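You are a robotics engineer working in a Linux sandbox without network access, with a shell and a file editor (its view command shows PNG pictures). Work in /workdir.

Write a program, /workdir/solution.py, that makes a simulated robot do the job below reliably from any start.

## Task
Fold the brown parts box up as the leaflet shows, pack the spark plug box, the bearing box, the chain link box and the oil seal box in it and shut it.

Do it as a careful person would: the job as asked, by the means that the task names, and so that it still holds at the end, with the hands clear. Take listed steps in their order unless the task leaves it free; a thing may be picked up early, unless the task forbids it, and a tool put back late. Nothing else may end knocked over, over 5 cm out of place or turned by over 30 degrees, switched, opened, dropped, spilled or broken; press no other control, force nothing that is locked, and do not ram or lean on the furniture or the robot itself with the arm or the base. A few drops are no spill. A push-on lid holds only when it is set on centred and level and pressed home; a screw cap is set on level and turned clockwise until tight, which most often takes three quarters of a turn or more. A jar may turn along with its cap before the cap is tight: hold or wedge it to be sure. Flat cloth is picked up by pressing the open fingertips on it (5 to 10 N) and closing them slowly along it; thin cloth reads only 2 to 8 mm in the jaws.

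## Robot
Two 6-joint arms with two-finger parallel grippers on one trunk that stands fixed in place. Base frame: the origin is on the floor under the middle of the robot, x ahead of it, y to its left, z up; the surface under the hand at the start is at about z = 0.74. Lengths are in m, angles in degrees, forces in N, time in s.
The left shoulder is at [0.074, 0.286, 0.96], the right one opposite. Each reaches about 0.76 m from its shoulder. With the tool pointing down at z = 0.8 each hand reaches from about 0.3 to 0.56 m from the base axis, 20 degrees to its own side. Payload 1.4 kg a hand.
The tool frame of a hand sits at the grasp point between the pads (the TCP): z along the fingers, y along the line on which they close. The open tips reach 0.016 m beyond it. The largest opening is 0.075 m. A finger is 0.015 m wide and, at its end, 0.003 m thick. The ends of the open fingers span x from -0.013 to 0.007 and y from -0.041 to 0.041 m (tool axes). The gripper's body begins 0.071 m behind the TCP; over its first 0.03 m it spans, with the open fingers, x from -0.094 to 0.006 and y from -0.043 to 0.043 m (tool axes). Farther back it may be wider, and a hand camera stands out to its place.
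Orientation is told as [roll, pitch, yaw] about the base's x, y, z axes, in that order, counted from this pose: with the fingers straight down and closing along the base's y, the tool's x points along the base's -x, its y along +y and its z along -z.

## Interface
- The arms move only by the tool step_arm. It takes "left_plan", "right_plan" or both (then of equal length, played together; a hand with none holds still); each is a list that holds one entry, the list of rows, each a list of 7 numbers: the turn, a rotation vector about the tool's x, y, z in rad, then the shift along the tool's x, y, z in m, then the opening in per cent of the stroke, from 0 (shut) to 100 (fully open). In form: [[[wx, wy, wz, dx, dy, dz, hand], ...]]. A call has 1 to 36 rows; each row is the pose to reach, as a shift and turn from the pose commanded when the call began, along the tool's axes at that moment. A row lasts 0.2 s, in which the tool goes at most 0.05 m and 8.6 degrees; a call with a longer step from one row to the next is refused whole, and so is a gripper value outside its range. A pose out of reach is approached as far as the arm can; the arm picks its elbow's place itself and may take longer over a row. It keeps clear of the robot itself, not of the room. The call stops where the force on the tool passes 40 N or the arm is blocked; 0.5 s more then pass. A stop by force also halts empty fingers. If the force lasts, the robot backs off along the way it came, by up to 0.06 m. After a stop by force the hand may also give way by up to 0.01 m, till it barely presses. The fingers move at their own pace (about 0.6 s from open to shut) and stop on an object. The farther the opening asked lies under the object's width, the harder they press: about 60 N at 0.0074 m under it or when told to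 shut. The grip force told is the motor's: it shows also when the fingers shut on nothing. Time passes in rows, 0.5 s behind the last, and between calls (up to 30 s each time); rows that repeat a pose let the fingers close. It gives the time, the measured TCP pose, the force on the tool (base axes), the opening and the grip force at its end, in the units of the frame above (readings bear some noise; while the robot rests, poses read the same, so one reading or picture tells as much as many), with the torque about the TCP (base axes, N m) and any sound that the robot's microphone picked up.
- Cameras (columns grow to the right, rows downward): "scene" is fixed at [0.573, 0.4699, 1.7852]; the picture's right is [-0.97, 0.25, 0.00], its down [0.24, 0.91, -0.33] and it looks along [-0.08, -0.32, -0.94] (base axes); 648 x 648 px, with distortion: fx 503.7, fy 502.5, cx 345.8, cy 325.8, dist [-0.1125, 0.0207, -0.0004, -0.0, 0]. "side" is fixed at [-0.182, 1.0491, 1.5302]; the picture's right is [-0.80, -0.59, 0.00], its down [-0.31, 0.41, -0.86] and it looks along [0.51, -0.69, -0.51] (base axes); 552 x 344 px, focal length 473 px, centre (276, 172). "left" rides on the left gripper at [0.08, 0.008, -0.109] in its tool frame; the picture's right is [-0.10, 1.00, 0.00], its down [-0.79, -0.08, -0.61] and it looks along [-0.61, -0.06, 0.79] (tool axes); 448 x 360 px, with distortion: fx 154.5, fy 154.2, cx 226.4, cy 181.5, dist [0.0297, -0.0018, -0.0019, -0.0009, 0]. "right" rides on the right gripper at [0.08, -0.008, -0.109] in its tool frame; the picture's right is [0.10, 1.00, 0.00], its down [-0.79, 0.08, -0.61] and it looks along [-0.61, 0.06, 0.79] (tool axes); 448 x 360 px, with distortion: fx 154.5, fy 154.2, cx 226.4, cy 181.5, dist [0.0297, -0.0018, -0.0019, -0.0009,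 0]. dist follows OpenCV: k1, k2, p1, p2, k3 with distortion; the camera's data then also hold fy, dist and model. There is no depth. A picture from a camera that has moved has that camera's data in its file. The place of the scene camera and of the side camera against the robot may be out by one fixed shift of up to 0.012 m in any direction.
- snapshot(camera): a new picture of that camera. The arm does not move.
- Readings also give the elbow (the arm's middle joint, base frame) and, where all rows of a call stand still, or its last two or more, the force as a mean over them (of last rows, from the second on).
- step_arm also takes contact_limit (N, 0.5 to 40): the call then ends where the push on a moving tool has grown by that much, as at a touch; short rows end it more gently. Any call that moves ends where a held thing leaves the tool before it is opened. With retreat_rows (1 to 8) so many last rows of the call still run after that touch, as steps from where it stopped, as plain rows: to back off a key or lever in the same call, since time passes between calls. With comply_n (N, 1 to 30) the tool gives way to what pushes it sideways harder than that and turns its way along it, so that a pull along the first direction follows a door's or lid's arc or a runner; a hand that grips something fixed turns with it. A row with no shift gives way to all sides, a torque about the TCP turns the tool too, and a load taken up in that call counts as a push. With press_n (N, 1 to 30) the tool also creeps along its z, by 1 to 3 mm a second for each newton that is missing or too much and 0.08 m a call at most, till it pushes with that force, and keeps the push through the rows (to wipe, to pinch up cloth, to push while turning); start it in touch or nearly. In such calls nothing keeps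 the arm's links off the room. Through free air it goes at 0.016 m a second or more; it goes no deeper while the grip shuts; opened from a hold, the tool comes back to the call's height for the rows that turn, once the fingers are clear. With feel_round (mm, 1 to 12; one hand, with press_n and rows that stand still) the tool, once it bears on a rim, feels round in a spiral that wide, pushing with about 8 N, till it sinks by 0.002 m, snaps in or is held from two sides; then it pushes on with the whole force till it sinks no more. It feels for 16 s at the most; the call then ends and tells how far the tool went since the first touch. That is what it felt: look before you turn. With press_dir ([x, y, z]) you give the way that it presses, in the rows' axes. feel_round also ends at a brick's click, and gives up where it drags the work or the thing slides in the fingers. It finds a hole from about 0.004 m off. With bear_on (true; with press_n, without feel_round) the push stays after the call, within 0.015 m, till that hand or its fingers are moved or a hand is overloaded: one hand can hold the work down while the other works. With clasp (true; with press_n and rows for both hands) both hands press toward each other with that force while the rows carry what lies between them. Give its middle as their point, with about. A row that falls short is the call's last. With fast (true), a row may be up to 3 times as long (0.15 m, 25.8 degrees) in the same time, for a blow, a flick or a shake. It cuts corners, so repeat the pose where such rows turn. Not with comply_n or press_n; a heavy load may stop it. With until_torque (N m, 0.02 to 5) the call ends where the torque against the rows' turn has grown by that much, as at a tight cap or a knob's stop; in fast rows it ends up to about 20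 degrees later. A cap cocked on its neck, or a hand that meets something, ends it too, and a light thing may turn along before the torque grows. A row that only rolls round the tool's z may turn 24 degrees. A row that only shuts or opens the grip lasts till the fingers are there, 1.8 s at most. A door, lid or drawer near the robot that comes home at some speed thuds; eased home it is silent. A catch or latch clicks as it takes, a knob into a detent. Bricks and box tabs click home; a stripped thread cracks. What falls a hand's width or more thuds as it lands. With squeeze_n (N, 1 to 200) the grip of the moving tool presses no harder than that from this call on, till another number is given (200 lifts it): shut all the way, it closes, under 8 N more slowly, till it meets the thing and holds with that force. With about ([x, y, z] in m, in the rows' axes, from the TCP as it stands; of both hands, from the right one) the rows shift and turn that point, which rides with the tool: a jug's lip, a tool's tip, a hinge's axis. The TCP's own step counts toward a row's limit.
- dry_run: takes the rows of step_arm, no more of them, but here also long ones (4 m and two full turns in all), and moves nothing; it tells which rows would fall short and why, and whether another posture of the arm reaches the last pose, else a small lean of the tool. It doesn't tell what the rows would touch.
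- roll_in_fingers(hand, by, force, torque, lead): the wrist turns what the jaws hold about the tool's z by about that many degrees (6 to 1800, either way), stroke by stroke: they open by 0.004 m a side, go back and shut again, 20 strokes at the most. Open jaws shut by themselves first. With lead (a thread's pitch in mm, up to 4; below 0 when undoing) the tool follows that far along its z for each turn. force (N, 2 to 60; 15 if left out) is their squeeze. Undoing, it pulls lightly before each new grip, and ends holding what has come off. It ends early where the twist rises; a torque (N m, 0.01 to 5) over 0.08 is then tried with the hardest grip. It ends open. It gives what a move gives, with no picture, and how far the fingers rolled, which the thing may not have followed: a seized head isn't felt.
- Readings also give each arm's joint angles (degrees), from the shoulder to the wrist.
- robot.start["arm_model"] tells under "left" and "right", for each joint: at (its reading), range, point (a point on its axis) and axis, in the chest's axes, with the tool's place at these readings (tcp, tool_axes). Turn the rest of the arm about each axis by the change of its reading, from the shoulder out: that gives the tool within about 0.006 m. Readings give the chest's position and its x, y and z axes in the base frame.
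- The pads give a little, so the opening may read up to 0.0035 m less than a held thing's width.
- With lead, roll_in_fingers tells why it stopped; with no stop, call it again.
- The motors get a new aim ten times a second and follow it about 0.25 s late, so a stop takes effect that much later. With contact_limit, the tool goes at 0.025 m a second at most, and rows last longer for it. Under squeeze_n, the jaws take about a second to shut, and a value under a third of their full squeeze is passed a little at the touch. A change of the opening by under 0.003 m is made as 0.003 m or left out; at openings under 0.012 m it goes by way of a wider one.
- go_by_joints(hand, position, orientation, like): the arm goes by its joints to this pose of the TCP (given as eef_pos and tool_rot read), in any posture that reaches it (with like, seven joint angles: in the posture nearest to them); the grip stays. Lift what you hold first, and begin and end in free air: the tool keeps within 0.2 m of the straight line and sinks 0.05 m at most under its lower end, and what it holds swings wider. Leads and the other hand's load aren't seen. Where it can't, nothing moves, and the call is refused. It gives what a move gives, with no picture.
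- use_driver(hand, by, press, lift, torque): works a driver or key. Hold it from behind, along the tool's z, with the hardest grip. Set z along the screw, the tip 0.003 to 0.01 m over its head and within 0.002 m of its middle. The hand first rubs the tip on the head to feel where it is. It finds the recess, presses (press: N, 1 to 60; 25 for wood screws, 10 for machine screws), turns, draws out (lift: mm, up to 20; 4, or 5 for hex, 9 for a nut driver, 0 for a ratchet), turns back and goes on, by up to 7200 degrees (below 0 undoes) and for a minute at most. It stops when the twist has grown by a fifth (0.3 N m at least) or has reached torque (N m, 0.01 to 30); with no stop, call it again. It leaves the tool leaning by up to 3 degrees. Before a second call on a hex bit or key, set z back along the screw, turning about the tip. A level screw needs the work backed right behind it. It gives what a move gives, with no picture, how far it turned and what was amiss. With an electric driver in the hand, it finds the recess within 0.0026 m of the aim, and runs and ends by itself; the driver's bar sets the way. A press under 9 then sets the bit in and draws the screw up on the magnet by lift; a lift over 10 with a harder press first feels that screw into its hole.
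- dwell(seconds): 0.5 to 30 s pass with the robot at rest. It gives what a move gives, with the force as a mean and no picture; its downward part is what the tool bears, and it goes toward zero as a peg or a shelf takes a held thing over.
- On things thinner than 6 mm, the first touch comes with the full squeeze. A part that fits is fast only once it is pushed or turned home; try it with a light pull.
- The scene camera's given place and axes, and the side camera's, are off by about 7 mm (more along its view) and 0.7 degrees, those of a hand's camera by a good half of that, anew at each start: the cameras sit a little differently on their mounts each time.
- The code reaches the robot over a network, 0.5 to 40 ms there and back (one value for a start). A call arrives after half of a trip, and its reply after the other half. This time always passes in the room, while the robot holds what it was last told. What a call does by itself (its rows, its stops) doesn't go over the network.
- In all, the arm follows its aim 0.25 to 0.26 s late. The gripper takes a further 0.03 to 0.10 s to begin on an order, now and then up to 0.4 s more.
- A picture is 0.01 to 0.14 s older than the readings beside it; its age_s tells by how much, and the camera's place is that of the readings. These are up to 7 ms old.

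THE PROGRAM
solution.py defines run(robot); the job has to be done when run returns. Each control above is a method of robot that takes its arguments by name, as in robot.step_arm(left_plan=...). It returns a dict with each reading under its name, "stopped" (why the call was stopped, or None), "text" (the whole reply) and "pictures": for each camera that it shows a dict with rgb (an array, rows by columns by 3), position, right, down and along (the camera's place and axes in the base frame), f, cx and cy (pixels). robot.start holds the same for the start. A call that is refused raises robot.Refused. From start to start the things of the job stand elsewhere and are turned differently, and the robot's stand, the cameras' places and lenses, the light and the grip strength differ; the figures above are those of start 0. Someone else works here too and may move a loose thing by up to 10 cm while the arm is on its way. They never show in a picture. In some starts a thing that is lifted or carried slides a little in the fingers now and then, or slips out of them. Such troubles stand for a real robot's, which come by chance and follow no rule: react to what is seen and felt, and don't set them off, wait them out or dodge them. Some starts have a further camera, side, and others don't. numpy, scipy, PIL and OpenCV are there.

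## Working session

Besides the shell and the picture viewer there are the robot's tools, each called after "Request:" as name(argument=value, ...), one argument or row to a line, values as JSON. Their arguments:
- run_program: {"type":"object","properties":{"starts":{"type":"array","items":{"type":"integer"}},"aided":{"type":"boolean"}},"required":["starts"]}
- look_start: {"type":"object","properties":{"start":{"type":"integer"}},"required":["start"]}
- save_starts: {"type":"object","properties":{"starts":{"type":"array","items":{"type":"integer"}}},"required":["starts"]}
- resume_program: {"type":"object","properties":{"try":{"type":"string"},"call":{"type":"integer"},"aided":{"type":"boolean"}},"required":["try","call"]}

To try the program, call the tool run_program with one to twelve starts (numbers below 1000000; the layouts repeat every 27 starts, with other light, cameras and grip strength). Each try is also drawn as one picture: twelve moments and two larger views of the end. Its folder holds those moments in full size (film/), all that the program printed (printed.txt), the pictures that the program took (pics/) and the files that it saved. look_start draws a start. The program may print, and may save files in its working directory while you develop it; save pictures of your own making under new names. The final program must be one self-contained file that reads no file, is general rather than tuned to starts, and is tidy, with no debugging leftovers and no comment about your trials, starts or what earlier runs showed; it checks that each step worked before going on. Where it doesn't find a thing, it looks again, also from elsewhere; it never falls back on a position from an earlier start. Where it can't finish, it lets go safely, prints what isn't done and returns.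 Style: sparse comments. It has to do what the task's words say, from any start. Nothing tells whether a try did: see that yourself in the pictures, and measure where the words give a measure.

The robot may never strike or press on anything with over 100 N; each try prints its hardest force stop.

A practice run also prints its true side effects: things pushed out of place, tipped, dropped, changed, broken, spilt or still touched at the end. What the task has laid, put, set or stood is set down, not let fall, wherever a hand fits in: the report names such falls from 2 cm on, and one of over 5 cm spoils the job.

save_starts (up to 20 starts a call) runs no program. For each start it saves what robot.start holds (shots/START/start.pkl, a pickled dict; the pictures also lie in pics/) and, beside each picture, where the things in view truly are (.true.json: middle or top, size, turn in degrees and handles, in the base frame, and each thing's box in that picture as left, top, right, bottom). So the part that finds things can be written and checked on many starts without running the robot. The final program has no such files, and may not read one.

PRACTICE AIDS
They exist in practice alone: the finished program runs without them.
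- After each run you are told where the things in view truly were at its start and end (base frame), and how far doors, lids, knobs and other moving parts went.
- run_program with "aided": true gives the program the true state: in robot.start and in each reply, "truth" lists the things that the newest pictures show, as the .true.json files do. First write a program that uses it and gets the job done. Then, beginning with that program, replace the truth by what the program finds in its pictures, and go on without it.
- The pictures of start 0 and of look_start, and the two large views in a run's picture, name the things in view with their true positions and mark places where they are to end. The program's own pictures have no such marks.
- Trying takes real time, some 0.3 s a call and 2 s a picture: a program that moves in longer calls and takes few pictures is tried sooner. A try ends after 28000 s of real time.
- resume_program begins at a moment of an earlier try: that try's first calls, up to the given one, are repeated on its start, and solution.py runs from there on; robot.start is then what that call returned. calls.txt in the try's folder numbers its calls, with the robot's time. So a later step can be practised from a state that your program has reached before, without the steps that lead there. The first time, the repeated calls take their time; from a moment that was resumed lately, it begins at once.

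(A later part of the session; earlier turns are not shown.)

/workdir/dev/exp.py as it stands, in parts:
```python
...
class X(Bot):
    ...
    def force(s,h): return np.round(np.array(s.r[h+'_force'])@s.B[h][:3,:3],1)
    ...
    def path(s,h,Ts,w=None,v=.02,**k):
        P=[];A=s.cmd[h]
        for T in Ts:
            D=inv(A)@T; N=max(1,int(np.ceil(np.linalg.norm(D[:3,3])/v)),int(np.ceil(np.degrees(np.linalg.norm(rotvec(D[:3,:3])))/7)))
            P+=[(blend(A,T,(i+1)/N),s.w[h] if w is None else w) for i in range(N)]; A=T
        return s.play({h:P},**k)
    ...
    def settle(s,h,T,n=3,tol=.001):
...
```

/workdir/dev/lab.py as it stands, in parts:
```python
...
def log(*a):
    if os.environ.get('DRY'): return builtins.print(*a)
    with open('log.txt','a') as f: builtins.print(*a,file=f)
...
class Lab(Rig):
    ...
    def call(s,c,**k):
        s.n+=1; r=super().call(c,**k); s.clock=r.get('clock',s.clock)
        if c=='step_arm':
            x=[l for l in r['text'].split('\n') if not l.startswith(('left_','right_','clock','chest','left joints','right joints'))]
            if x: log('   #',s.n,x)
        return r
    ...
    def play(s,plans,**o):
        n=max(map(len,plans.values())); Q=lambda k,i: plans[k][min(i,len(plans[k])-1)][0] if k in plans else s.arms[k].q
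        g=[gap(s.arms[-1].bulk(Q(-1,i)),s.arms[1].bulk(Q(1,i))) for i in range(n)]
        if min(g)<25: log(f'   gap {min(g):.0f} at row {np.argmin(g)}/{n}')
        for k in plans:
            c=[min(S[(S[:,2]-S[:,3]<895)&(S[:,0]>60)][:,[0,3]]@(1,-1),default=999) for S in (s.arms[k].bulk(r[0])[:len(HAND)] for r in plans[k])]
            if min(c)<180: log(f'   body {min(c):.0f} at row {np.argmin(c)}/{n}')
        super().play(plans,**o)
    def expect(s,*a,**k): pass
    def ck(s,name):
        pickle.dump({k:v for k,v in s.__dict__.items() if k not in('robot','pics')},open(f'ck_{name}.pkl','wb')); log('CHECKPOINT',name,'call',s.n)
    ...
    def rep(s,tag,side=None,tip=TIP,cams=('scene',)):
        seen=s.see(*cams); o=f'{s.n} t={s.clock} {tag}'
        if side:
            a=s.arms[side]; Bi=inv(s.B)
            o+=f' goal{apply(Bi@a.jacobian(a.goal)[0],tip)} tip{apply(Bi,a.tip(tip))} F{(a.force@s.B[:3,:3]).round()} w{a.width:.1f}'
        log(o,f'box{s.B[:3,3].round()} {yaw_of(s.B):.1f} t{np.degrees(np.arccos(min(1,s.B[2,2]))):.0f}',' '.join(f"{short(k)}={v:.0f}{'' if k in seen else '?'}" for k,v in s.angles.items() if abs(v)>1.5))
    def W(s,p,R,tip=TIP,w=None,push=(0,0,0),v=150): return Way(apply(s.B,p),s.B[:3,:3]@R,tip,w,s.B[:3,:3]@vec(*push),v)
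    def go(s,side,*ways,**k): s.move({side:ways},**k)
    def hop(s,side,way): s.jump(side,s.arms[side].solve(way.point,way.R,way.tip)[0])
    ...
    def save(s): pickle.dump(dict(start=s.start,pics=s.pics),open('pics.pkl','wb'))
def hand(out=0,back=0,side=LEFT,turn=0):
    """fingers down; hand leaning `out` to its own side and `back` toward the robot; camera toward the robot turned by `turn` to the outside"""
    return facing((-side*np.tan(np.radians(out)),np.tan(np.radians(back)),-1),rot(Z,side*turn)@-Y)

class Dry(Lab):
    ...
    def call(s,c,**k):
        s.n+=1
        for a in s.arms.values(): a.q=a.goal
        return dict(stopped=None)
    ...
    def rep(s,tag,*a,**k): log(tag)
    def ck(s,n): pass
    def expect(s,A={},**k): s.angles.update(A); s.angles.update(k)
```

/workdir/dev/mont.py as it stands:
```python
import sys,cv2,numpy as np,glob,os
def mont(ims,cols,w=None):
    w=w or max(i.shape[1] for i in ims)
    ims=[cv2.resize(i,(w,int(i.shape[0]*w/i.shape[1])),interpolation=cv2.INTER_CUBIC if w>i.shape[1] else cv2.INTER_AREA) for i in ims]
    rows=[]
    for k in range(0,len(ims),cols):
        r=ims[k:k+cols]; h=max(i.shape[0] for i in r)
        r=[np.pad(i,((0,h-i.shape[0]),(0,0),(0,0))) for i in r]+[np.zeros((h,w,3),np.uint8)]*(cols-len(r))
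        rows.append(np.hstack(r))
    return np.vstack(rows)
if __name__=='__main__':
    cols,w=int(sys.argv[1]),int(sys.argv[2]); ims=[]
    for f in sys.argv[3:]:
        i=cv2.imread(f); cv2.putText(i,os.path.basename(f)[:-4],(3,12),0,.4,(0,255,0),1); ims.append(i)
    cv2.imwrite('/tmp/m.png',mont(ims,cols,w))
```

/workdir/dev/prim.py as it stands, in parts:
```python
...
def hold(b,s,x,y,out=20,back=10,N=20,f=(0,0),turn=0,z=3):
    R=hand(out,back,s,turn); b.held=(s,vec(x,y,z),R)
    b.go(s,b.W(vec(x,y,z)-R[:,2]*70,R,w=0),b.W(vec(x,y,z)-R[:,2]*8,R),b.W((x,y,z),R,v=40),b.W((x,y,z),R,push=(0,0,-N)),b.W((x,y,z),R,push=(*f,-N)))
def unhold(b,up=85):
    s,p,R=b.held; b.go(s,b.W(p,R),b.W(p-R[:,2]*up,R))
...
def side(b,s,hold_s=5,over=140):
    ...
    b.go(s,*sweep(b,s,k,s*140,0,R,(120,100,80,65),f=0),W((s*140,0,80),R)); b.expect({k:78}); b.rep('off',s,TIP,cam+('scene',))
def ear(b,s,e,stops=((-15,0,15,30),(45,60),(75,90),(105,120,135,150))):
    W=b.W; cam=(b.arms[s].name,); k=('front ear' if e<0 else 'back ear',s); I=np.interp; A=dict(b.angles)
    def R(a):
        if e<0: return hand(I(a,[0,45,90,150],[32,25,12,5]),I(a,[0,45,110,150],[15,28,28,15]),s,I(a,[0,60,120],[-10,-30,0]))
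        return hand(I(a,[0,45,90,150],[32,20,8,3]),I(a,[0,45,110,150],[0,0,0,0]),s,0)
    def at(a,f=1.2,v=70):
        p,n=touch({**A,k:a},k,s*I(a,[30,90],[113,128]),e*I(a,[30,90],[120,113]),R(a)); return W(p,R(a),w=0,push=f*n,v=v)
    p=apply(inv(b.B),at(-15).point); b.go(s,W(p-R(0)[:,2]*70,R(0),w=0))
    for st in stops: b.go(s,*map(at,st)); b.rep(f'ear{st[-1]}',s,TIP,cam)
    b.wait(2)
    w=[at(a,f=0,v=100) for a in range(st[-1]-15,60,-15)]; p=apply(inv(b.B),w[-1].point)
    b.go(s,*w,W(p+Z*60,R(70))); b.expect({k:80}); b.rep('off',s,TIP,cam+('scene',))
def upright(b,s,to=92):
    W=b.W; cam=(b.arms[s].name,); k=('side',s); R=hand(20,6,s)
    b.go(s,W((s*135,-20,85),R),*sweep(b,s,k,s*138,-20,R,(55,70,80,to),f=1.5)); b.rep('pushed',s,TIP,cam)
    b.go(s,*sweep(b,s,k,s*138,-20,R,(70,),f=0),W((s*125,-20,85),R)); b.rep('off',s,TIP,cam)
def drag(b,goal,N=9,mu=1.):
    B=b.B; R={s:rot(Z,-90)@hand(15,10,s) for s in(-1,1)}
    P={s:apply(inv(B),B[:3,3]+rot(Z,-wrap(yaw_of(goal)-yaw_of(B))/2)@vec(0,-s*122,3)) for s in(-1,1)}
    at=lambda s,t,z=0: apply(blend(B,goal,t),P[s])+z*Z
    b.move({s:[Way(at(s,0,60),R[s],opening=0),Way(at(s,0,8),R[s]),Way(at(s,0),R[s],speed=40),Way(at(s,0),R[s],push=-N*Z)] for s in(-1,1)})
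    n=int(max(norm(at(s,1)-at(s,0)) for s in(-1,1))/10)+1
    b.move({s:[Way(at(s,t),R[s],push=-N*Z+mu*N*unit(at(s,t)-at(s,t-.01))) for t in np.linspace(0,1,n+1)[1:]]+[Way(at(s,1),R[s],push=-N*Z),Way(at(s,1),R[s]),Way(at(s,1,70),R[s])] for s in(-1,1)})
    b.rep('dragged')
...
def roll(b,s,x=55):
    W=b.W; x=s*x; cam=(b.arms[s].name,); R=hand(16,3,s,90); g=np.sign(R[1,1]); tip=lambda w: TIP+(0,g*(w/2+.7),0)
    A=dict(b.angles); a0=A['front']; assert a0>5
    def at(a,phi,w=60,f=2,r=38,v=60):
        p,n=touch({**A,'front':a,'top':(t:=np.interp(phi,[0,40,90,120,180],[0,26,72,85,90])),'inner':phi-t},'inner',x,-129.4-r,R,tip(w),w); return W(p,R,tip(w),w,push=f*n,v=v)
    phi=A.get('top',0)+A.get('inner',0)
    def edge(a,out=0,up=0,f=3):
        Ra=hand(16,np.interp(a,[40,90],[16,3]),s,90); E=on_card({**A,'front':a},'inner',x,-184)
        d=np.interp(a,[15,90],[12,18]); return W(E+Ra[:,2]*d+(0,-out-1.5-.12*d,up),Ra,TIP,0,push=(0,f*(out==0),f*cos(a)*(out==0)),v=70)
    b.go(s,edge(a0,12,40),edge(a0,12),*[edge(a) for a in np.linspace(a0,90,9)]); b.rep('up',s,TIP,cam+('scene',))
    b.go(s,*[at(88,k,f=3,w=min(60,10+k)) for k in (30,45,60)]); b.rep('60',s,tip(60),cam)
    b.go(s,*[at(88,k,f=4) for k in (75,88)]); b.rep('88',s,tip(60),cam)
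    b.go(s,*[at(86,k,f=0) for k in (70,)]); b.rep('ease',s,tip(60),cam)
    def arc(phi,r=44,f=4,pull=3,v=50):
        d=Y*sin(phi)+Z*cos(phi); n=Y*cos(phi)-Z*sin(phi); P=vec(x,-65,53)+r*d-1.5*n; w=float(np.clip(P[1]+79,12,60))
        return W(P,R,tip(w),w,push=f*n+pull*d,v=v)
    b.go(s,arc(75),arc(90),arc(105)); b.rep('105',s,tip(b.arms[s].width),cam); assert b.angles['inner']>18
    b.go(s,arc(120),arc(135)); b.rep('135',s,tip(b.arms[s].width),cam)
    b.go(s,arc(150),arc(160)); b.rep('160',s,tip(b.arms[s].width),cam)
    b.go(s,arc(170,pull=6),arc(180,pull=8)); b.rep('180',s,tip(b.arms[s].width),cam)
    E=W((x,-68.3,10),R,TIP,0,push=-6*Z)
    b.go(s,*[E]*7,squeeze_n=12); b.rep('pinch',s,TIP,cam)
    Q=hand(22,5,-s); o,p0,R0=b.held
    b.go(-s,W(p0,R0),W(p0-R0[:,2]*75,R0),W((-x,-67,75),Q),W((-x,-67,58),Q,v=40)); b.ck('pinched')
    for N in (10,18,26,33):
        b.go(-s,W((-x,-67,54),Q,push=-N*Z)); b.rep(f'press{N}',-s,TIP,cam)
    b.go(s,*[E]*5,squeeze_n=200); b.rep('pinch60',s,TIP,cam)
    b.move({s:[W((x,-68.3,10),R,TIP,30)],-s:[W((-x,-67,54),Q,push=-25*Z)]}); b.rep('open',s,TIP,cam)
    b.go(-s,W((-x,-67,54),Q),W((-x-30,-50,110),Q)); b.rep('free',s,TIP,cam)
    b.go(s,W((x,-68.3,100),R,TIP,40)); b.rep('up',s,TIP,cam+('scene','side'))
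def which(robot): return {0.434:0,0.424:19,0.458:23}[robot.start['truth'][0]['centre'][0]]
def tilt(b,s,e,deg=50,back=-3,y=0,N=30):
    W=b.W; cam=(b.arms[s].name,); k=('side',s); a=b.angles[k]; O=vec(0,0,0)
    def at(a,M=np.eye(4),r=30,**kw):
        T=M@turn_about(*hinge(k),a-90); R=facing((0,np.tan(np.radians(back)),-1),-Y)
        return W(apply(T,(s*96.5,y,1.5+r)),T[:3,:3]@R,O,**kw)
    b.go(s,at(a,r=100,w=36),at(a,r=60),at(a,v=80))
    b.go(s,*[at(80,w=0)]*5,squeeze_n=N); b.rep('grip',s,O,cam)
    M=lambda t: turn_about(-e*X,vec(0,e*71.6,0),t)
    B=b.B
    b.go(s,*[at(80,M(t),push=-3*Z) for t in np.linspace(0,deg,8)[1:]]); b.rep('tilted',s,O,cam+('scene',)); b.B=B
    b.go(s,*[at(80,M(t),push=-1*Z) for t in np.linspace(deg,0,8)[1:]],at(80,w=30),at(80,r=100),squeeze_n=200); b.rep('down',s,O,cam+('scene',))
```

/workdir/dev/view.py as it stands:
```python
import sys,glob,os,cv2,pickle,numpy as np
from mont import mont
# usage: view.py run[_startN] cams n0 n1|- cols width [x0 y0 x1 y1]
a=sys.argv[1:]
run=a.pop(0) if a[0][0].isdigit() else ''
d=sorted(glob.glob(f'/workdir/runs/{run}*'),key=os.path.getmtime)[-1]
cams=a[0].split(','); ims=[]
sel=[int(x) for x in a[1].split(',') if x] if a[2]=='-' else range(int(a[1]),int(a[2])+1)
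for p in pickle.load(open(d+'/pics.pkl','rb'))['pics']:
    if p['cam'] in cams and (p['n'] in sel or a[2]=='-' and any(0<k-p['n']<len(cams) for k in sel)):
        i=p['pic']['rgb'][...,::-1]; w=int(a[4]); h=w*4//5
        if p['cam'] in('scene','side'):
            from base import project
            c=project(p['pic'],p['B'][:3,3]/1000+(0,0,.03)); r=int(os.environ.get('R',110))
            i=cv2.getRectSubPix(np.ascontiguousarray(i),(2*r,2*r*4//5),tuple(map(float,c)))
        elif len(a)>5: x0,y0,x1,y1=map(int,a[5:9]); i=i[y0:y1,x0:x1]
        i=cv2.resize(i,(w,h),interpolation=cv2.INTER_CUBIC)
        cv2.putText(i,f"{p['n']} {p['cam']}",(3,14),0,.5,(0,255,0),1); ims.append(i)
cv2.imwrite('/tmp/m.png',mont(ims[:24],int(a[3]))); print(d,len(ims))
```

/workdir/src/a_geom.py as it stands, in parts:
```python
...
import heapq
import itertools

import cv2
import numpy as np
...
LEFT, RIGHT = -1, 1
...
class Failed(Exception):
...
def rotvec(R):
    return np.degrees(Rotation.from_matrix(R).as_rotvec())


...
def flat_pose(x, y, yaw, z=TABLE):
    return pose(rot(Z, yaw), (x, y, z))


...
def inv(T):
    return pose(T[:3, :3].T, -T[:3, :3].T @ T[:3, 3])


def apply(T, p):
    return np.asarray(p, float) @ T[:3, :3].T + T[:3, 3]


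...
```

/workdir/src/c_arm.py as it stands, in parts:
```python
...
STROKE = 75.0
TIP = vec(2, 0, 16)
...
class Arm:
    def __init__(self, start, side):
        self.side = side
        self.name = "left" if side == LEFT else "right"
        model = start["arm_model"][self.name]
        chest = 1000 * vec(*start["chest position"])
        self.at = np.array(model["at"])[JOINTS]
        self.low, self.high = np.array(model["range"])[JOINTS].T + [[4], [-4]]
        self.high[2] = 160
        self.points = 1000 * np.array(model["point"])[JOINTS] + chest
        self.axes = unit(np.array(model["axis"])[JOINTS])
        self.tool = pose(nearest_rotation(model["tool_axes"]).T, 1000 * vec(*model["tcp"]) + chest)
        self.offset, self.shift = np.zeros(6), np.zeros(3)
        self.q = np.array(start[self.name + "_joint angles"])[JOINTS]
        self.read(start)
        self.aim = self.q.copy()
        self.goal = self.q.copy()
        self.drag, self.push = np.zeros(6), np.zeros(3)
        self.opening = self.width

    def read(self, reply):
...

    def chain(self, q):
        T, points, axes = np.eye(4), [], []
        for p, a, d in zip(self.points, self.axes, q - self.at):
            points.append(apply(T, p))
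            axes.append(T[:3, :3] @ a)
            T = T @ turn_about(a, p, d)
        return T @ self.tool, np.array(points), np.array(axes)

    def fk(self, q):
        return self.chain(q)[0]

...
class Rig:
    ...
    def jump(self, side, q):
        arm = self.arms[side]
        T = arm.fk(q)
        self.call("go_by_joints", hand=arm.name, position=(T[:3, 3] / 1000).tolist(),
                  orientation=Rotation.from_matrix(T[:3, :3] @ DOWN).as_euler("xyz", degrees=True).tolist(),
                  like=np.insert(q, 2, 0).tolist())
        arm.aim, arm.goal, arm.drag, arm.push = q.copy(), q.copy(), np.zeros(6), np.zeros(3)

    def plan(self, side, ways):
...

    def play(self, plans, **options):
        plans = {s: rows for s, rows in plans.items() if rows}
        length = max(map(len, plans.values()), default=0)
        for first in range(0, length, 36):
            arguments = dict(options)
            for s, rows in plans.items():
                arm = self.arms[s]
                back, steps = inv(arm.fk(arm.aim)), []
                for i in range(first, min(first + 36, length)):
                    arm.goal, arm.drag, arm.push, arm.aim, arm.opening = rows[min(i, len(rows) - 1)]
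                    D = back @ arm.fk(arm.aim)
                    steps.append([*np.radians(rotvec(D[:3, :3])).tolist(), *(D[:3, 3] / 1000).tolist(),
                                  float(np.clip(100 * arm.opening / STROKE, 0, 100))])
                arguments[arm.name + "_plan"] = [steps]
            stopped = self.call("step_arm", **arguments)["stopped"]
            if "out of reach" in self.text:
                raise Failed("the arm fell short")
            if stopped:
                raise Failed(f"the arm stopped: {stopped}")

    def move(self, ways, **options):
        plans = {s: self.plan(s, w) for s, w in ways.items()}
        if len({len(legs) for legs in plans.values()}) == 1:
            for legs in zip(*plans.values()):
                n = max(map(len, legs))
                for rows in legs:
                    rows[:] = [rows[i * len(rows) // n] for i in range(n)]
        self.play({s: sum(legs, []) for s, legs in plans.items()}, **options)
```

```bash
cd /workdir; python - <<'E'
p=open('dev/prim.py').read()
p=p.replace("def ear(b,s,e,stops=((-15,0,15,30),(45,60),(75,90),(105,120,135,150))):","def ear(b,s,e,stops=((-15,0,15,30,45,60,75,90),(105,120,135,150,160))):")
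p=p.replace("    p=apply(inv(b.B),at(-15).point); b.go(s,W(p-R(0)[:,2]*70,R(0),w=0))","    a0=A.get(k,0)-15; p=apply(inv(b.B),at(a0).point); b.go(s,W(p-R(0)[:,2]*70,R(0),w=0),at(a0))")
p=p.replace("at(80,w=0)","at(90,w=0)").replace("at(80,M(t)","at(90,M(t)").replace("at(80,w=30),at(80,r=100)","at(90,w=30),at(90,r=100)")
a=p.index("    b.go(s,*[at(86,k,f=0) for k in (70,)])"); z=p.index("    def arc(phi")
p=p[:a]+p[z:]
p=p.replace("b.go(s,arc(75),arc(90),arc(105))","b.go(s,arc(90),arc(105))").replace("; assert b.angles['inner']>18","")
a=p.index("    Q=hand(22,5,-s); o,p0,R0=b.held"); z=p.index("    b.go(s,W((x,-68.3,100),R,TIP,40))")
p=p[:a]+'''    b.go(s,*[E]*5,squeeze_n=200); b.rep('pinch60',s,TIP,cam)
    b.go(s,W((x,-60,10),R,TIP,40,push=-4*Z)); b.rep('open',s,TIP,cam)
'''+p[z:]
open('dev/prim.py','w').write(p)
p=open('src/c_arm.py').read()
p=p.replace('''            if stopped:
                raise Failed(f"the arm stopped: {stopped}")''','''            if stopped:
                for s in plans:
                    self.arms[s].settle()
                raise Failed(f"the arm stopped: {stopped}")''')
p=p.replace('''    def chain(self, q):''','''    def settle(self, q=None):
        self.aim = self.goal = self.q if q is None else q
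        self.drag, self.push = np.zeros(6), np.zeros(3)

    def chain(self, q):''')
p=p.replace('''        self.aim = self.q.copy()
        self.goal = self.q.copy()
        self.drag, self.push = np.zeros(6), np.zeros(3)
''','''        self.settle()
''').replace("        arm.aim, arm.goal, arm.drag, arm.push = q.copy(), q.copy(), np.zeros(6), np.zeros(3)\n","        arm.settle(q)\n")
open('src/c_arm.py','w').write(p)
E
cat > solution.py <<'E'
import sys
sys.path.insert(0,'/workdir/dev')
from prim import *
def seq(b):
    side(b,RIGHT,3,165); unhold(b); side(b,LEFT,3,165); b.ck('sides')
    unhold(b,40); hold(b,RIGHT,35,45,18,N=15)
    ear(b,LEFT,-1); upright(b,LEFT); unhold(b)
    b.move({RIGHT:[b.W((150,-60,100),hand(10,10,RIGHT))],LEFT:[b.W((-70,10,100),hand(20,10,LEFT))]})
    hold(b,LEFT,-35,45,18,N=15); ear(b,RIGHT,-1); upright(b,RIGHT); b.ck('ears')
    unhold(b,100); b.go(LEFT,b.W((-170,0,130),hand(15,10,LEFT)))
    tilt(b,RIGHT,-1); b.expect(front=18)
    b.go(RIGHT,b.W((130,-110,110),hand(14,5,RIGHT,45)),b.W((55,-195,90),hand(14,5,RIGHT,90)))
    hold(b,LEFT,-48,20,26,N=25,turn=0); b.ck('lifted')
    roll(b,RIGHT); b.ck('rolled')
def run(robot):
    b=Lab(robot,0)
    try:
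        for s in (LEFT,RIGHT): b.hop(s,b.W((s*150,0,130),hand(10,10,s)))
        drag(b,flat_pose(470,52,-82))
        seq(b)
    finally: b.save()
E
```

```text
(no output)
```

Request:
run_program(
  starts=[0],
  aided=true,
)

```text
start 0: the program crashed; ended at 149 s after 88 calls; force stops 0; side effects: pk box is still touched; pk box front is still touched; pk box inner is still touched; pk box left side is still touched; picture: runs/034_start0/film.png
truly, at the start (base frame, m): brown parts box middle [0.434, 0.036, 0.741], turned -108.0 degrees; spark plug box middle [0.468, -0.346, 0.76], turned 53.0 degrees; brown parts box inside top [0.436, 0.035, 0.743], turned -108.0 degrees; bearing box middle [0.519, -0.279, 0.758], turned 53.0 degrees; chain link box middle [0.375, -0.276, 0.758], turned 53.0 degrees; oil seal box middle [0.427, -0.209, 0.757], turned 53.0 degrees; brown parts box inner wall middle [0.287, 0.083, 0.741], turned to -0.0 degrees (shut 90.0, open 0.0); brown parts box wall top middle [0.314, 0.074, 0.741], turned to -0.0 degrees (shut 90.0, open 0.0); brown parts box front wall middle [0.341, 0.066, 0.741], turned to -0.0 degrees (shut 90.0, open 0.0); brown parts box right front ear middle [0.304, -0.051, 0.741], turned to -0.0 degrees (shut 90.0, open 0.0); brown parts box right side middle [0.397, -0.08, 0.741], turned to 0.0 degrees (shut 90.0, open 0.0); brown parts box left front ear middle [0.378, 0.182, 0.741], turned to -0.0 degrees (shut 90.0, open 0.0); order board middle [0.449, -0.276, 0.744], turned 53.0 degrees; brown parts box left side middle [0.471, 0.152, 0.741], turned to 0.0 degrees (shut 90.0, open 0.0); brown parts box back wall middle [0.527, 0.006, 0.741], turned to -0.0 degrees (shut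 90.0, open 0.0); brown parts box right back ear middle [0.489, -0.11, 0.741], turned to 0.0 degrees (shut 90.0, open 0.0)
truly, at the end (base frame, m): brown parts box middle [0.468, 0.052, 0.741], turned -95.0 degrees; spark plug box middle [0.468, -0.346, 0.76], turned 53.0 degrees; brown parts box inside top [0.47, 0.052, 0.743], turned -95.0 degrees; bearing box middle [0.519, -0.279, 0.758], turned 53.0 degrees; chain link box middle [0.375, -0.276, 0.758], turned 53.0 degrees; oil seal box middle [0.427, -0.209, 0.757], turned 53.0 degrees; brown parts box right front ear middle [0.395, -0.01, 0.768], turned to 89.5 degrees (shut 90.0, open 0.0); brown parts box left side middle [0.476, 0.15, 0.767], turned to 86.1 degrees (shut 90.0, open 0.0); brown parts box inner wall middle [0.413, 0.057, 0.775], turned to 101.9 degrees (shut 90.0, open 0.0); brown parts box front wall middle [0.396, 0.058, 0.767], turned to 88.7 degrees (shut 90.0, open 0.0); brown parts box wall top middle [0.399, 0.058, 0.795], turned to 50.7 degrees (shut 90.0, open 0.0); brown parts box right side middle [0.461, -0.045, 0.767], turned to 87.2 degrees (shut 90.0, open 0.0); brown parts box left front ear middle [0.406, 0.127, 0.769], turned to 89.5 degrees (shut 90.0, open 0.0); brown parts box left back ear middle [0.57, 0.158, 0.766], turned to -31.1 degrees (shut 90.0, open 0.0); brown parts box back wall middle [0.565, 0.045, 0.742], turned to 0.0 degrees (shut 90.0, open 0.0); brown parts box right back ear middle [0.551, -0.068, 0.766], turned to -34.4 degrees (shut 90.0, open 0.0)
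truly, parts that move: brown parts box inner wall turns from 90 (shut) to 0 (open) degrees: -0 at the start, -0 to 101.9 on the way, 101.9 at the end; brown parts box wall top turns from 90 (shut) to 0 (open) degrees: -0 at the start, -0 to 64 on the way, 50.7 at the end; brown parts box front wall turns from 90 (shut) to 0 (open) degrees: -0 at the start, -0 to 90.7 on the way, 88.7 at the end; brown parts box right front ear turns from 90 (shut) to 0 (open) degrees: -0 at the start, -68.7 to 153.7 on the way, 89.5 at the end; brown parts box right side turns from 90 (shut) to 0 (open) degrees: 0 at the start, 0 to 158 on the way, 87.2 at the end; brown parts box left front ear turns from 90 (shut) to 0 (open) degrees: -0 at the start, -65.5 to 155.8 on the way, 89.5 at the end; brown parts box left side turns from 90 (shut) to 0 (open) degrees: 0 at the start, 0 to 157.1 on the way, 86.1 at the end; brown parts box back wall turns from 90 (shut) to 0 (open) degrees: -0 at the start, -1.1 to -0 on the way, 0 at the end
Traceback (most recent call last):
  File "solution.py", line 20, in run
    seq(b)
    ~~~^^^
  File "solution.py", line 14, in seq
    roll(b,RIGHT); b.ck('rolled')
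    ~~~~^^^^^^^^^
  File "/workdir/dev/prim.py", line 87, in roll
    b.go(s,arc(150),arc(160)); b.rep('160',s,tip(b.arms[s].width),cam)
    ~~~~^^^^^^^^^^^^^^^^^^^^^
  File "/workdir/dev/lab.py", line 74, in go
    def go(s,side,*ways,**k): s.move({side:ways},**k)
                              ~~~~~~^^^^^^^^^^^^^^^^^
  File "/workdir/src/c_arm.py", line 205, in move
    self.play({s: sum(legs, []) for s, legs in plans.items()}, **options)
    ~~~~~~~~~^^^^^^^^^^^^^^^^^^^^^^^^^^^^^^^^^^^^^^^^^^^^^^^^^^^^^^^^^^^^
  File "/workdir/dev/lab.py", line 56, in play
    super().play(plans,**o)
    ~~~~~~~~~~~~^^^^^^^^^^^
  File "/workdir/src/c_arm.py", line 196, in play
    raise Failed(f"the arm stopped: {stopped}")
a_geom.Failed: the arm stopped: stopped in row 2 (right hand): the held thing left the tool; the commanded pose is now the measured one
```

```bash
cd /workdir; dev/ll | sed 's/ t=[0-9.]*//; s/Rbe.*//; s/box\[.*t0//' | grep -v "seat\|lift\|^12\|^26" | cut -c1-200
```

```text
== 034_start0
5 dragged  
14 138 goal[56.8 -0.  14.5] tip[64.  -2.8 19.8] F[11. -0. 19.] w0.0  Rfe=-25 Rs=147 
18 off goal[140.  -0.  80.] tip[140.3   2.3  79.4] F[-1.  4. -2.] w0.0  Rfe=-34 Rs=88 
28 138 goal[-56.8   0.   14.5] tip[-61.9  -1.8  21. ] F[-10.   0.  20.] w0.0  Rfe=-34 Rs=88 Lfe=-21 Ls=145 
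32 off goal[-140.   -0.   80.] tip[-139.8    2.9   79.8] F[ 0.  0. -3.] w0.0  Rfe=-34 Rs=88 Lfe=-31 Ls=87 
CHECKPOINT sides call 32
37 ear90 goal[-53.3 -78.9  35.2] tip[-53.8 -78.5  35.8] F[-3. -5.  2.] w0.0  Rfe=-34 Rs=88 Lfe=93 Ls=85 
39 ear160 goal[-75.1 -28.8  34.1] tip[-73.6 -21.6  34.6] F[-1. -5.  2.] w0.0  Rfe=-34 Rs=88 Lfe=155 Ls=81 
43 off goal[-56.4 -91.9  90.1] tip[-53.7 -86.7  93.7] F[ 0. -0. -3.] w0.0  Rfe=-34 Rs=88 Lfe=87 Ls=81 
45 pushed goal[-98.1 -19.9  43.1] tip[-96.6 -20.6  43.6] F[-1.  0. -4.] w0.0  Rfe=-34 Rs=88 Lfe=87 Ls=92 
47 off goal[-125.  -20.   85.] tip[-123.4  -16.4   84.6] F[ 1.  1. -3.] w0.0  Rfe=-34 Rs=88 Lfe=87 Ls=88 
53 ear90 goal[ 52.8 -78.7  34.5] tip[ 51.  -77.4  35.8] F[ 4. -4.  2.] w0.0  Rfe=93 Rs=86 Lfe=87 Ls=88 
55 ear160 goal[ 74.7 -28.9  33.8] tip[ 71.  -23.8  36.2] F[-1.  0.  2.] w0.0  Rfe=154 Rs=85 Lfe=87 Ls=88 
59 off goal[ 56.3 -91.4  89.4] tip[ 50.7 -88.8  90. ] F[-0. -1. -3.] w0.0  Rfe=86 Rs=82 Lfe=87 Ls=88 
61 pushed goal[ 98.1 -20.   43.1] tip[ 97.4 -20.7  43. ] F[ 4. -7.  1.] w0.0  Rfe=86 Rs=92 Lfe=87 Ls=88 
63 off goal[124.8 -20.   85. ] tip[122.8 -19.1  84.7] F[-1.  0. -3.] w0.0  Rfe=86 Rs=89 Lfe=87 Ls=88 
CHECKPOINT ears call 63
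68 grip goal[96.6 -0.8 31.5] tip[96.6 -1.7 32.1] F[ 5. -6.  2.] w2.4  Rfe=86 Rs=90 Lfe=87 Ls=88 
71 tilted goal[92.9  3.6 32.1] tip[94.5 -0.2 32.1] F[-3.  4.  0.] w2.4 box[427.  47. 789.] -94.4 t42 front=43 Rfe=87 Rs=90 Lfe=87? Ls=88 
74 down goal[102.2  -7.7 101.5] tip[101.5  -8.6 101.6] F[-5.  6. -2.] w30.0  front=17 Rfe=85 Rs=89 Lfe=86 Ls=88 
79 up goal[ 50.  -73.3  96.6] tip[ 51.6 -71.5  96.6] F[ 5. -7.  1.] w0.0  inner=6 top=7 front=85 Rfe=89 Rs=87 Lfe=89 Ls=85 
81 60 goal[ 54.4 -39.6  80.4] tip[ 53.5 -43.4  79.1] F[ 5. -7.  6.] w59.2  inner=14 top=36 front=91 Rfe=90 Rs=87 Lfe=92 Ls=85 
83 88 goal[ 55.  -29.5  60.9] tip[ 53.7 -34.1  60.7] F[ 0. -3.  9.] w59.2  inner=18 top=64 front=91 Rfe=92 Rs=87 Lfe=97 Ls=85 
85 105 goal[ 54.9 -22.9  43. ] tip[ 53.  -26.5  42.2] F[-0. -1.  7.] w56.0  inner=57 top=56 front=91 Rfe=96 Rs=87 Lfe=95 Ls=85 
87 135 goal[ 55.  -32.5  23. ] tip[ 51.  -28.9  22.3] F[1. 2. 6.] w46.8  inner=79 top=53 front=87 Rfe=89 Rs=87 Lfe=89 Ls=85 
   # 88 ['stopped in row 2 (right hand): the held thing left the tool; the commanded pose is now the measured one']
```

```bash
cd /workdir; python - <<'E'
p=open('src/c_arm.py').read()
a=p.index("    def play(self"); z=p.index("    def move(self")
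p=p[:a]+'''    def play(self, plans, carrying=False, **options):
        plans = {s: rows for s, rows in plans.items() if rows}
        length = max(map(len, plans.values()), default=0)
        queue = [{s: rows[min(i, len(rows) - 1)] for s, rows in plans.items()} for i in range(length)]
        for _ in range(length + 3):
            if not queue:
                break
            batch, queue = queue[:36], queue[36:]
            arguments = dict(options)
            for s in plans:
                arm = self.arms[s]
                back, steps = inv(arm.fk(arm.aim)), []
                for row in batch:
                    arm.goal, arm.drag, arm.push, arm.aim, arm.opening = row[s]
                    D = back @ arm.fk(arm.aim)
                    steps.append([*np.radians(rotvec(D[:3, :3])).tolist(), *(D[:3, 3] / 1000).tolist(),
                                  float(np.clip(100 * arm.opening / STROKE, 0, 100))])
                arguments[arm.name + "_plan"] = [steps]
            stopped = self.call("step_arm", **arguments)["stopped"]
            if stopped or "out of reach" in self.text:
                for s in plans:
                    self.arms[s].settle()
                if carrying or "left the tool" not in (stopped or ""):
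                    raise Failed(f"the arm stopped: {stopped or 'out of reach'}")
                rest = batch[int(re.search(r"row (\\d+)", stopped)[1]) - 1:]
                queue = [{s: (*row[:3], (row[3] + self.arms[s].q) / 2, row[4]) for s, row in rest[0].items()}] + rest + queue

'''+p[z:]
open('src/c_arm.py','w').write(p)
g=open('src/a_geom.py').read().replace("import itertools\n","import itertools\nimport re\n"); open('src/a_geom.py','w').write(g)
l=open('dev/lab.py').read().replace("if x: log('   #',s.n,x)","if x: log('   #',s.n,x,[a.force.round() for a in s.arms.values()])"); open('dev/lab.py','w').write(l)
E
cat > solution.py <<'E'
import sys
sys.path.insert(0,'/workdir/dev')
from prim import *
def seq(b):
    unhold(b,100); b.go(LEFT,b.W((-170,0,130),hand(15,10,LEFT)))
    tilt(b,RIGHT,-1); b.expect(front=18)
    b.go(RIGHT,b.W((130,-110,110),hand(14,5,RIGHT,45)),b.W((55,-195,90),hand(14,5,RIGHT,90)))
    hold(b,LEFT,-36,20,22,N=25,turn=0); b.ck('lifted')
    roll(b,RIGHT); b.ck('rolled')
def run(robot):
    b=Lab(robot,0,('034','ears'))
    try: seq(b)
    finally: b.save()
E
```

```text
(no output)
```

Request:
resume_program(
  try="034_start0",
  call=63,
  aided=true,
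)

```text
start 0: the program ran to its end; ended at 156 s after 38 calls; force stops 0; side effects: pk box is still touched; picture: runs/035_start0/film.png
truly, at the start (base frame, m): brown parts box middle [0.434, 0.036, 0.741], turned -108.0 degrees; spark plug box middle [0.468, -0.346, 0.76], turned 53.0 degrees; brown parts box inside top [0.436, 0.035, 0.743], turned -108.0 degrees; bearing box middle [0.519, -0.279, 0.758], turned 53.0 degrees; chain link box middle [0.375, -0.276, 0.758], turned 53.0 degrees; oil seal box middle [0.427, -0.209, 0.757], turned 53.0 degrees; brown parts box inner wall middle [0.287, 0.083, 0.741], turned to -0.0 degrees (shut 90.0, open 0.0); brown parts box wall top middle [0.314, 0.074, 0.741], turned to -0.0 degrees (shut 90.0, open 0.0); brown parts box front wall middle [0.341, 0.066, 0.741], turned to -0.0 degrees (shut 90.0, open 0.0); brown parts box right front ear middle [0.304, -0.051, 0.741], turned to -0.0 degrees (shut 90.0, open 0.0); brown parts box right side middle [0.397, -0.08, 0.741], turned to 0.0 degrees (shut 90.0, open 0.0); brown parts box left front ear middle [0.378, 0.182, 0.741], turned to -0.0 degrees (shut 90.0, open 0.0); order board middle [0.449, -0.276, 0.744], turned 53.0 degrees; brown parts box left side middle [0.471, 0.152, 0.741], turned to 0.0 degrees (shut 90.0, open 0.0); brown parts box back wall middle [0.527, 0.006, 0.741], turned to -0.0 degrees (shut 90.0, open 0.0); brown parts box right back ear middle [0.489, -0.11, 0.741], turned to 0.0 degrees (shut 90.0, open 0.0)
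truly, at the end (base frame, m): brown parts box middle [0.476, 0.051, 0.741], turned -90.0 degrees; spark plug box middle [0.468, -0.346, 0.76], turned 53.0 degrees; brown parts box inside top [0.478, 0.051, 0.743], turned -90.0 degrees; bearing box middle [0.519, -0.279, 0.758], turned 53.0 degrees; chain link box middle [0.375, -0.276, 0.758], turned 53.0 degrees; oil seal box middle [0.427, -0.209, 0.757], turned 53.0 degrees; brown parts box left side middle [0.476, 0.147, 0.767], turned to 90.4 degrees (shut 90.0, open 0.0); brown parts box wall top middle [0.408, 0.051, 0.794], turned to 69.6 degrees (shut 90.0, open 0.0); brown parts box right front ear middle [0.408, -0.016, 0.767], turned to 89.6 degrees (shut 90.0, open 0.0); brown parts box left front ear middle [0.408, 0.118, 0.767], turned to 89.6 degrees (shut 90.0, open 0.0); brown parts box back wall middle [0.573, 0.051, 0.741], turned to 0.0 degrees (shut 90.0, open 0.0); brown parts box inner wall middle [0.411, 0.051, 0.77], turned to 108.6 degrees (shut 90.0, open 0.0); brown parts box left back ear middle [0.569, 0.162, 0.767], turned to -31.0 degrees (shut 90.0, open 0.0); brown parts box front wall middle [0.404, 0.051, 0.767], turned to 89.8 degrees (shut 90.0, open 0.0); brown parts box right side middle [0.476, -0.045, 0.767], turned to 90.4 degrees (shut 90.0, open 0.0); brown parts box right back ear middle [0.568, -0.062, 0.767], turned to -34.3 degrees (shut 90.0, open 0.0)
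truly, parts that move: brown parts box inner wall turns from 90 (shut) to 0 (open) degrees: -0 at the start, -0 to 110 on the way, 108.6 at the end; brown parts box wall top turns from 90 (shut) to 0 (open) degrees: -0 at the start, -0 to 98.2 on the way, 69.6 at the end; brown parts box front wall turns from 90 (shut) to 0 (open) degrees: -0 at the start, -0 to 90.6 on the way, 89.8 at the end; brown parts box right front ear turns from 90 (shut) to 0 (open) degrees: -0 at the start, -68.7 to 153.7 on the way, 89.6 at the end; brown parts box right side turns from 90 (shut) to 0 (open) degrees: 0 at the start, 0 to 158 on the way, 90.4 at the end; brown parts box left front ear turns from 90 (shut) to 0 (open) degrees: -0 at the start, -65.5 to 155.8 on the way, 89.6 at the end; brown parts box left side turns from 90 (shut) to 0 (open) degrees: 0 at the start, 0 to 157.1 on the way, 90.4 at the end; brown parts box back wall turns from 90 (shut) to 0 (open) degrees: -0 at the start, -1.1 to -0 on the way, 0 at the end
```

```bash
cd /workdir; dev/ll | sed 's/ t=[0-9.]*//; s/Rbe.*//; s/box\[.*t0//' | cut -c1-260
```

```text
== 035_start0
68 grip goal[95.5 -0.2 31.5] tip[96.5 -2.4 30.3] F[-4.  7.  1.] w2.4  Rfe=86 Rs=90 Lfe=87 Ls=88 
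71 tilted goal[93.1  4.4 29.6] tip[95.3 -0.2 30.6] F[-3.  3. -0.] w2.4 box[425.  46. 791.] -94.5 t45 front=45 Rfe=86 Rs=90 Lfe=87? Ls=88 
74 down goal[102.3  -8.4 101.5] tip[101.4  -7.8 100.7] F[-1. -0. -3.] w30.0  front=18 Rfe=85 Rs=88 Lfe=86 Ls=88 
CHECKPOINT lifted call 76
79 up goal[ 49.6 -73.7  96.6] tip[ 53.5 -92.4  96. ] F[  3. -13.   3.] w0.0  inner=10 top=11 front=69 Rfe=87 Rs=87 Lfe=87 Ls=87 
81 60 goal[ 51.  -50.8  80.4] tip[ 52.3 -55.9  78.8] F[ 4. -8.  5.] w59.6  inner=12 top=22 front=90 Rfe=90 Rs=87 Lfe=90 Ls=87 
83 88 goal[ 55.  -29.5  60.9] tip[ 53.4 -41.5  58.7] F[ 0. -6.  7.] w59.6  inner=16 top=68 front=91 Rfe=94 Rs=87 Lfe=93 Ls=87 
85 105 goal[ 55.  -22.4  43. ] tip[ 53.1 -26.5  41.2] F[ 1. -0.  6.] w56.4  inner=16 top=92 front=91 Rfe=94 Rs=90 Lfe=94 Ls=90 
87 135 goal[ 55.  -32.7  23. ] tip[ 51.4 -29.4  23.2] F[1. 1. 6.] w46.4  inner=32 top=98 front=90 Rfe=93 Rs=90 Lfe=93 Ls=90 
89 160 goal[ 55.  -48.4  12.2] tip[ 51.3 -44.9  11.3] F[-2.  5.  2.] w30.8  inner=56 top=98 front=90 Rfe=92 Rs=90 Lfe=92 Ls=90 
91 180 goal[ 55.  -61.7   9.1] tip[ 51.4 -55.5   9.9] F[-2.  5. 10.] w19.2  inner=84 top=82 front=89 Rfe=90 Rs=90 Lfe=90 Ls=90 
93 pinch goal[ 54.6 -68.3  10. ] tip[ 53.8 -63.5   9.6] F[ 2. -3.  6.] w18.4  inner=87 top=80 front=89 Rfe=90 Rs=90 Lfe=90 Ls=90 
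95 pinch60 goal[ 54.6 -68.5  10. ] tip[ 54.9 -67.    9.2] F[-1. -1.  5.] w9.2  inner=110 top=70 front=90 Rfe=90 Rs=90 Lfe=90 Ls=90 
97 open goal[ 55. -60.  10.] tip[ 56.9 -63.4   6.3] F[ 4. -6.  1.] w40.4  inner=109 top=70 front=90 Rfe=90 Rs=90 Lfe=90 Ls=90 
101 up goal[ 55.  -68.3 100. ] tip[ 52.9 -66.5  99.6] F[-0.  2. -3.] w40.4  inner=109 top=70 front=90 Rfe=90 Rs=90 Lfe=90 Ls=90 
CHECKPOINT rolled call 101
```

```bash
cd /workdir; cat > solution.py <<'E'
import sys
sys.path.insert(0,'/workdir/dev')
from prim import *
def run(robot):
    b=Lab(robot,0,('035','rolled')); W=b.W; s=RIGHT; x=40; cam=('right',)
    Q=hand(12,3,s)
    try:
        b.go(s,W((x,-67,100),Q,w=0),W((x,-67,70),Q),W((x,-67,58),Q,v=40))
        for N in (6,12,20,28,35):
            b.go(s,W((x,-67,55),Q,push=-N*Z)); b.rep(f'press{N}',s,TIP,cam)
        b.go(s,W((x,-67,55),Q),W((x,-40,100),Q)); b.rep('free',s,TIP,cam+('scene',)); b.ck('seated')
    finally: b.save()
E
```

```text
(no output)
```

Request:
resume_program(
  try="035_start0",
  call=101,
  aided=true,
)

```text
start 0: the program ran to its end; ended at 167 s after 14 calls; force stops 0; side effects: pk box is still touched; picture: runs/036_start0/film.png
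truly, at the start (base frame, m): brown parts box middle [0.434, 0.036, 0.741], turned -108.0 degrees; spark plug box middle [0.468, -0.346, 0.76], turned 53.0 degrees; brown parts box inside top [0.436, 0.035, 0.743], turned -108.0 degrees; bearing box middle [0.519, -0.279, 0.758], turned 53.0 degrees; chain link box middle [0.375, -0.276, 0.758], turned 53.0 degrees; oil seal box middle [0.427, -0.209, 0.757], turned 53.0 degrees; brown parts box inner wall middle [0.287, 0.083, 0.741], turned to -0.0 degrees (shut 90.0, open 0.0); brown parts box wall top middle [0.314, 0.074, 0.741], turned to -0.0 degrees (shut 90.0, open 0.0); brown parts box front wall middle [0.341, 0.066, 0.741], turned to -0.0 degrees (shut 90.0, open 0.0); brown parts box right front ear middle [0.304, -0.051, 0.741], turned to -0.0 degrees (shut 90.0, open 0.0); brown parts box right side middle [0.397, -0.08, 0.741], turned to 0.0 degrees (shut 90.0, open 0.0); brown parts box left front ear middle [0.378, 0.182, 0.741], turned to -0.0 degrees (shut 90.0, open 0.0); order board middle [0.449, -0.276, 0.744], turned 53.0 degrees; brown parts box left side middle [0.471, 0.152, 0.741], turned to 0.0 degrees (shut 90.0, open 0.0); brown parts box back wall middle [0.527, 0.006, 0.741], turned to -0.0 degrees (shut 90.0, open 0.0); brown parts box right back ear middle [0.489, -0.11, 0.741], turned to 0.0 degrees (shut 90.0, open 0.0)
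truly, at the end (base frame, m): brown parts box middle [0.476, 0.051, 0.741], turned -90.0 degrees; spark plug box middle [0.468, -0.346, 0.76], turned 53.0 degrees; brown parts box inside top [0.478, 0.051, 0.743], turned -90.0 degrees; bearing box middle [0.519, -0.279, 0.758], turned 53.0 degrees; chain link box middle [0.375, -0.276, 0.758], turned 53.0 degrees; oil seal box middle [0.427, -0.209, 0.757], turned 53.0 degrees; brown parts box left side middle [0.476, 0.147, 0.767], turned to 90.3 degrees (shut 90.0, open 0.0); brown parts box wall top middle [0.407, 0.051, 0.794], turned to 69.7 degrees (shut 90.0, open 0.0); brown parts box back wall middle [0.573, 0.051, 0.741], turned to 0.0 degrees (shut 90.0, open 0.0); brown parts box inner wall middle [0.412, 0.051, 0.77], turned to 108.2 degrees (shut 90.0, open 0.0); brown parts box left back ear middle [0.569, 0.162, 0.767], turned to -31.0 degrees (shut 90.0, open 0.0); brown parts box front wall middle [0.404, 0.051, 0.767], turned to 89.8 degrees (shut 90.0, open 0.0); brown parts box right side middle [0.476, -0.046, 0.767], turned to 90.3 degrees (shut 90.0, open 0.0); brown parts box right back ear middle [0.568, -0.062, 0.767], turned to -34.3 degrees (shut 90.0, open 0.0); brown parts box lid middle [0.665, 0.05, 0.742], turned to 0.0 degrees (shut 90.0, open 0.0); brown parts box left lid wing middle [0.668, 0.162, 0.742], turned to 0.0 degrees (shut 90.0, open 0.0)
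truly, parts that move: brown parts box inner wall turns from 90 (shut) to 0 (open) degrees: -0 at the start, -0 to 110 on the way, 108.2 at the end; brown parts box wall top turns from 90 (shut) to 0 (open) degrees: -0 at the start, -0 to 98.2 on the way, 69.7 at the end; brown parts box front wall turns from 90 (shut) to 0 (open) degrees: -0 at the start, -0 to 90.6 on the way, 89.8 at the end; brown parts box right front ear turns from 90 (shut) to 0 (open) degrees: -0 at the start, -0 to 94.1 on the way, 89.6 at the end; brown parts box right side turns from 90 (shut) to 0 (open) degrees: 0 at the start, 0 to 90.5 on the way, 90.3 at the end; brown parts box left front ear turns from 90 (shut) to 0 (open) degrees: -0 at the start, -0 to 94.1 on the way, 89.6 at the end; brown parts box left side turns from 90 (shut) to 0 (open) degrees: 0 at the start, 0 to 90.5 on the way, 90.3 at the end; brown parts box back wall turns from 90 (shut) to 0 (open) degrees: -0 at the start, -1.1 to -0 on the way, 0 at the end
```

```bash
cd /workdir; dev/ll | sed 's/ t=[0-9.]*//; s/Rbe.*//; s/box\[.*t0//' | cut -c1-260; sed -n '90,96p' runs/035_start0/calls.txt | cut -c1-200; cd dev; python view.py right 112 140 1 700 100 0 348 200
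```

```text
== 036_start0
104 press6 goal[ 40. -67.  55.] tip[ 40.2 -67.2  54.5] F[-2.  4. 11.] w0.0  inner=108 top=70 front=90 Rfe=90 Rs=90 Lfe=90 Ls=90 
106 press12 goal[ 40. -67.  55.] tip[ 41.1 -66.8  53.6] F[ 4. -5. 15.] w0.0  inner=108 top=70 front=90 Rfe=90 Rs=90 Lfe=90 Ls=90 
108 press20 goal[ 40. -67.  55.] tip[ 40.6 -67.9  52.4] F[ 0.  1. 22.] w0.0  inner=108 top=70 front=90 Rfe=90 Rs=90 Lfe=90 Ls=90 
110 press28 goal[ 40. -67.  55.] tip[ 41.9 -69.7  50.1] F[ 2. -3. 28.] w0.0  inner=108 top=70 front=90 Rfe=90 Rs=90 Lfe=90 Ls=90 
112 press35 goal[ 40. -67.  55.] tip[ 43.4 -71.7  45. ] F[ 2.  0. 29.] w0.0  inner=108 top=70 front=90 Rfe=90 Rs=90 Lfe=90 Ls=90 
115 free goal[ 40. -40. 100.] tip[ 38.  -35.9 100.2] F[ 4. -8.  0.] w0.0  inner=108 top=70 front=90 Rfe=90 Rs=90 Lfe=90 Ls=90 
CHECKPOINT seated call 115
90 149.7 s step_arm
91 149.7 s snapshot
92 151.6 s step_arm
93 151.7 s snapshot
94 153.2 s step_arm
95 153.2 s snapshot
96 154.2 s step_arm
/workdir/runs/036_start0 2
```

View /tmp/m.png

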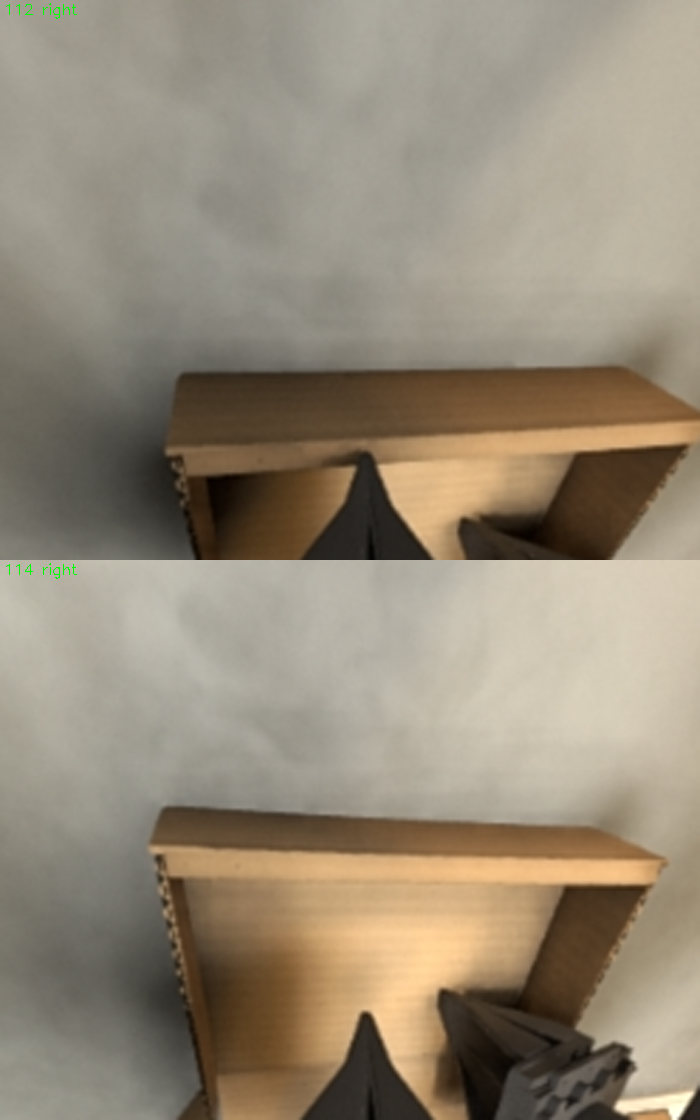

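```bash
cd /workdir; cat > solution.py <<'E'
import sys
sys.path.insert(0,'/workdir/dev')
from prim import *
def run(robot):
    b=Lab(robot,0,('036','seated')); W=b.W; s=RIGHT; x=40; cam=('right',)
    try:
        unhold(b); log(b.text[:60],'...',b.text[-200:]); b.rep('free',s,TIP,cam+('scene','side'))
        r=b.call('dwell',seconds=3); log(list(r)); b.rep('free',s,TIP,cam)
        for t in b.truth: log(t) if t['name'] in('brown parts box inner wall','brown parts box','brown parts box wall top') else 0
    finally: b.save()
E
```

```text
(no output)
```

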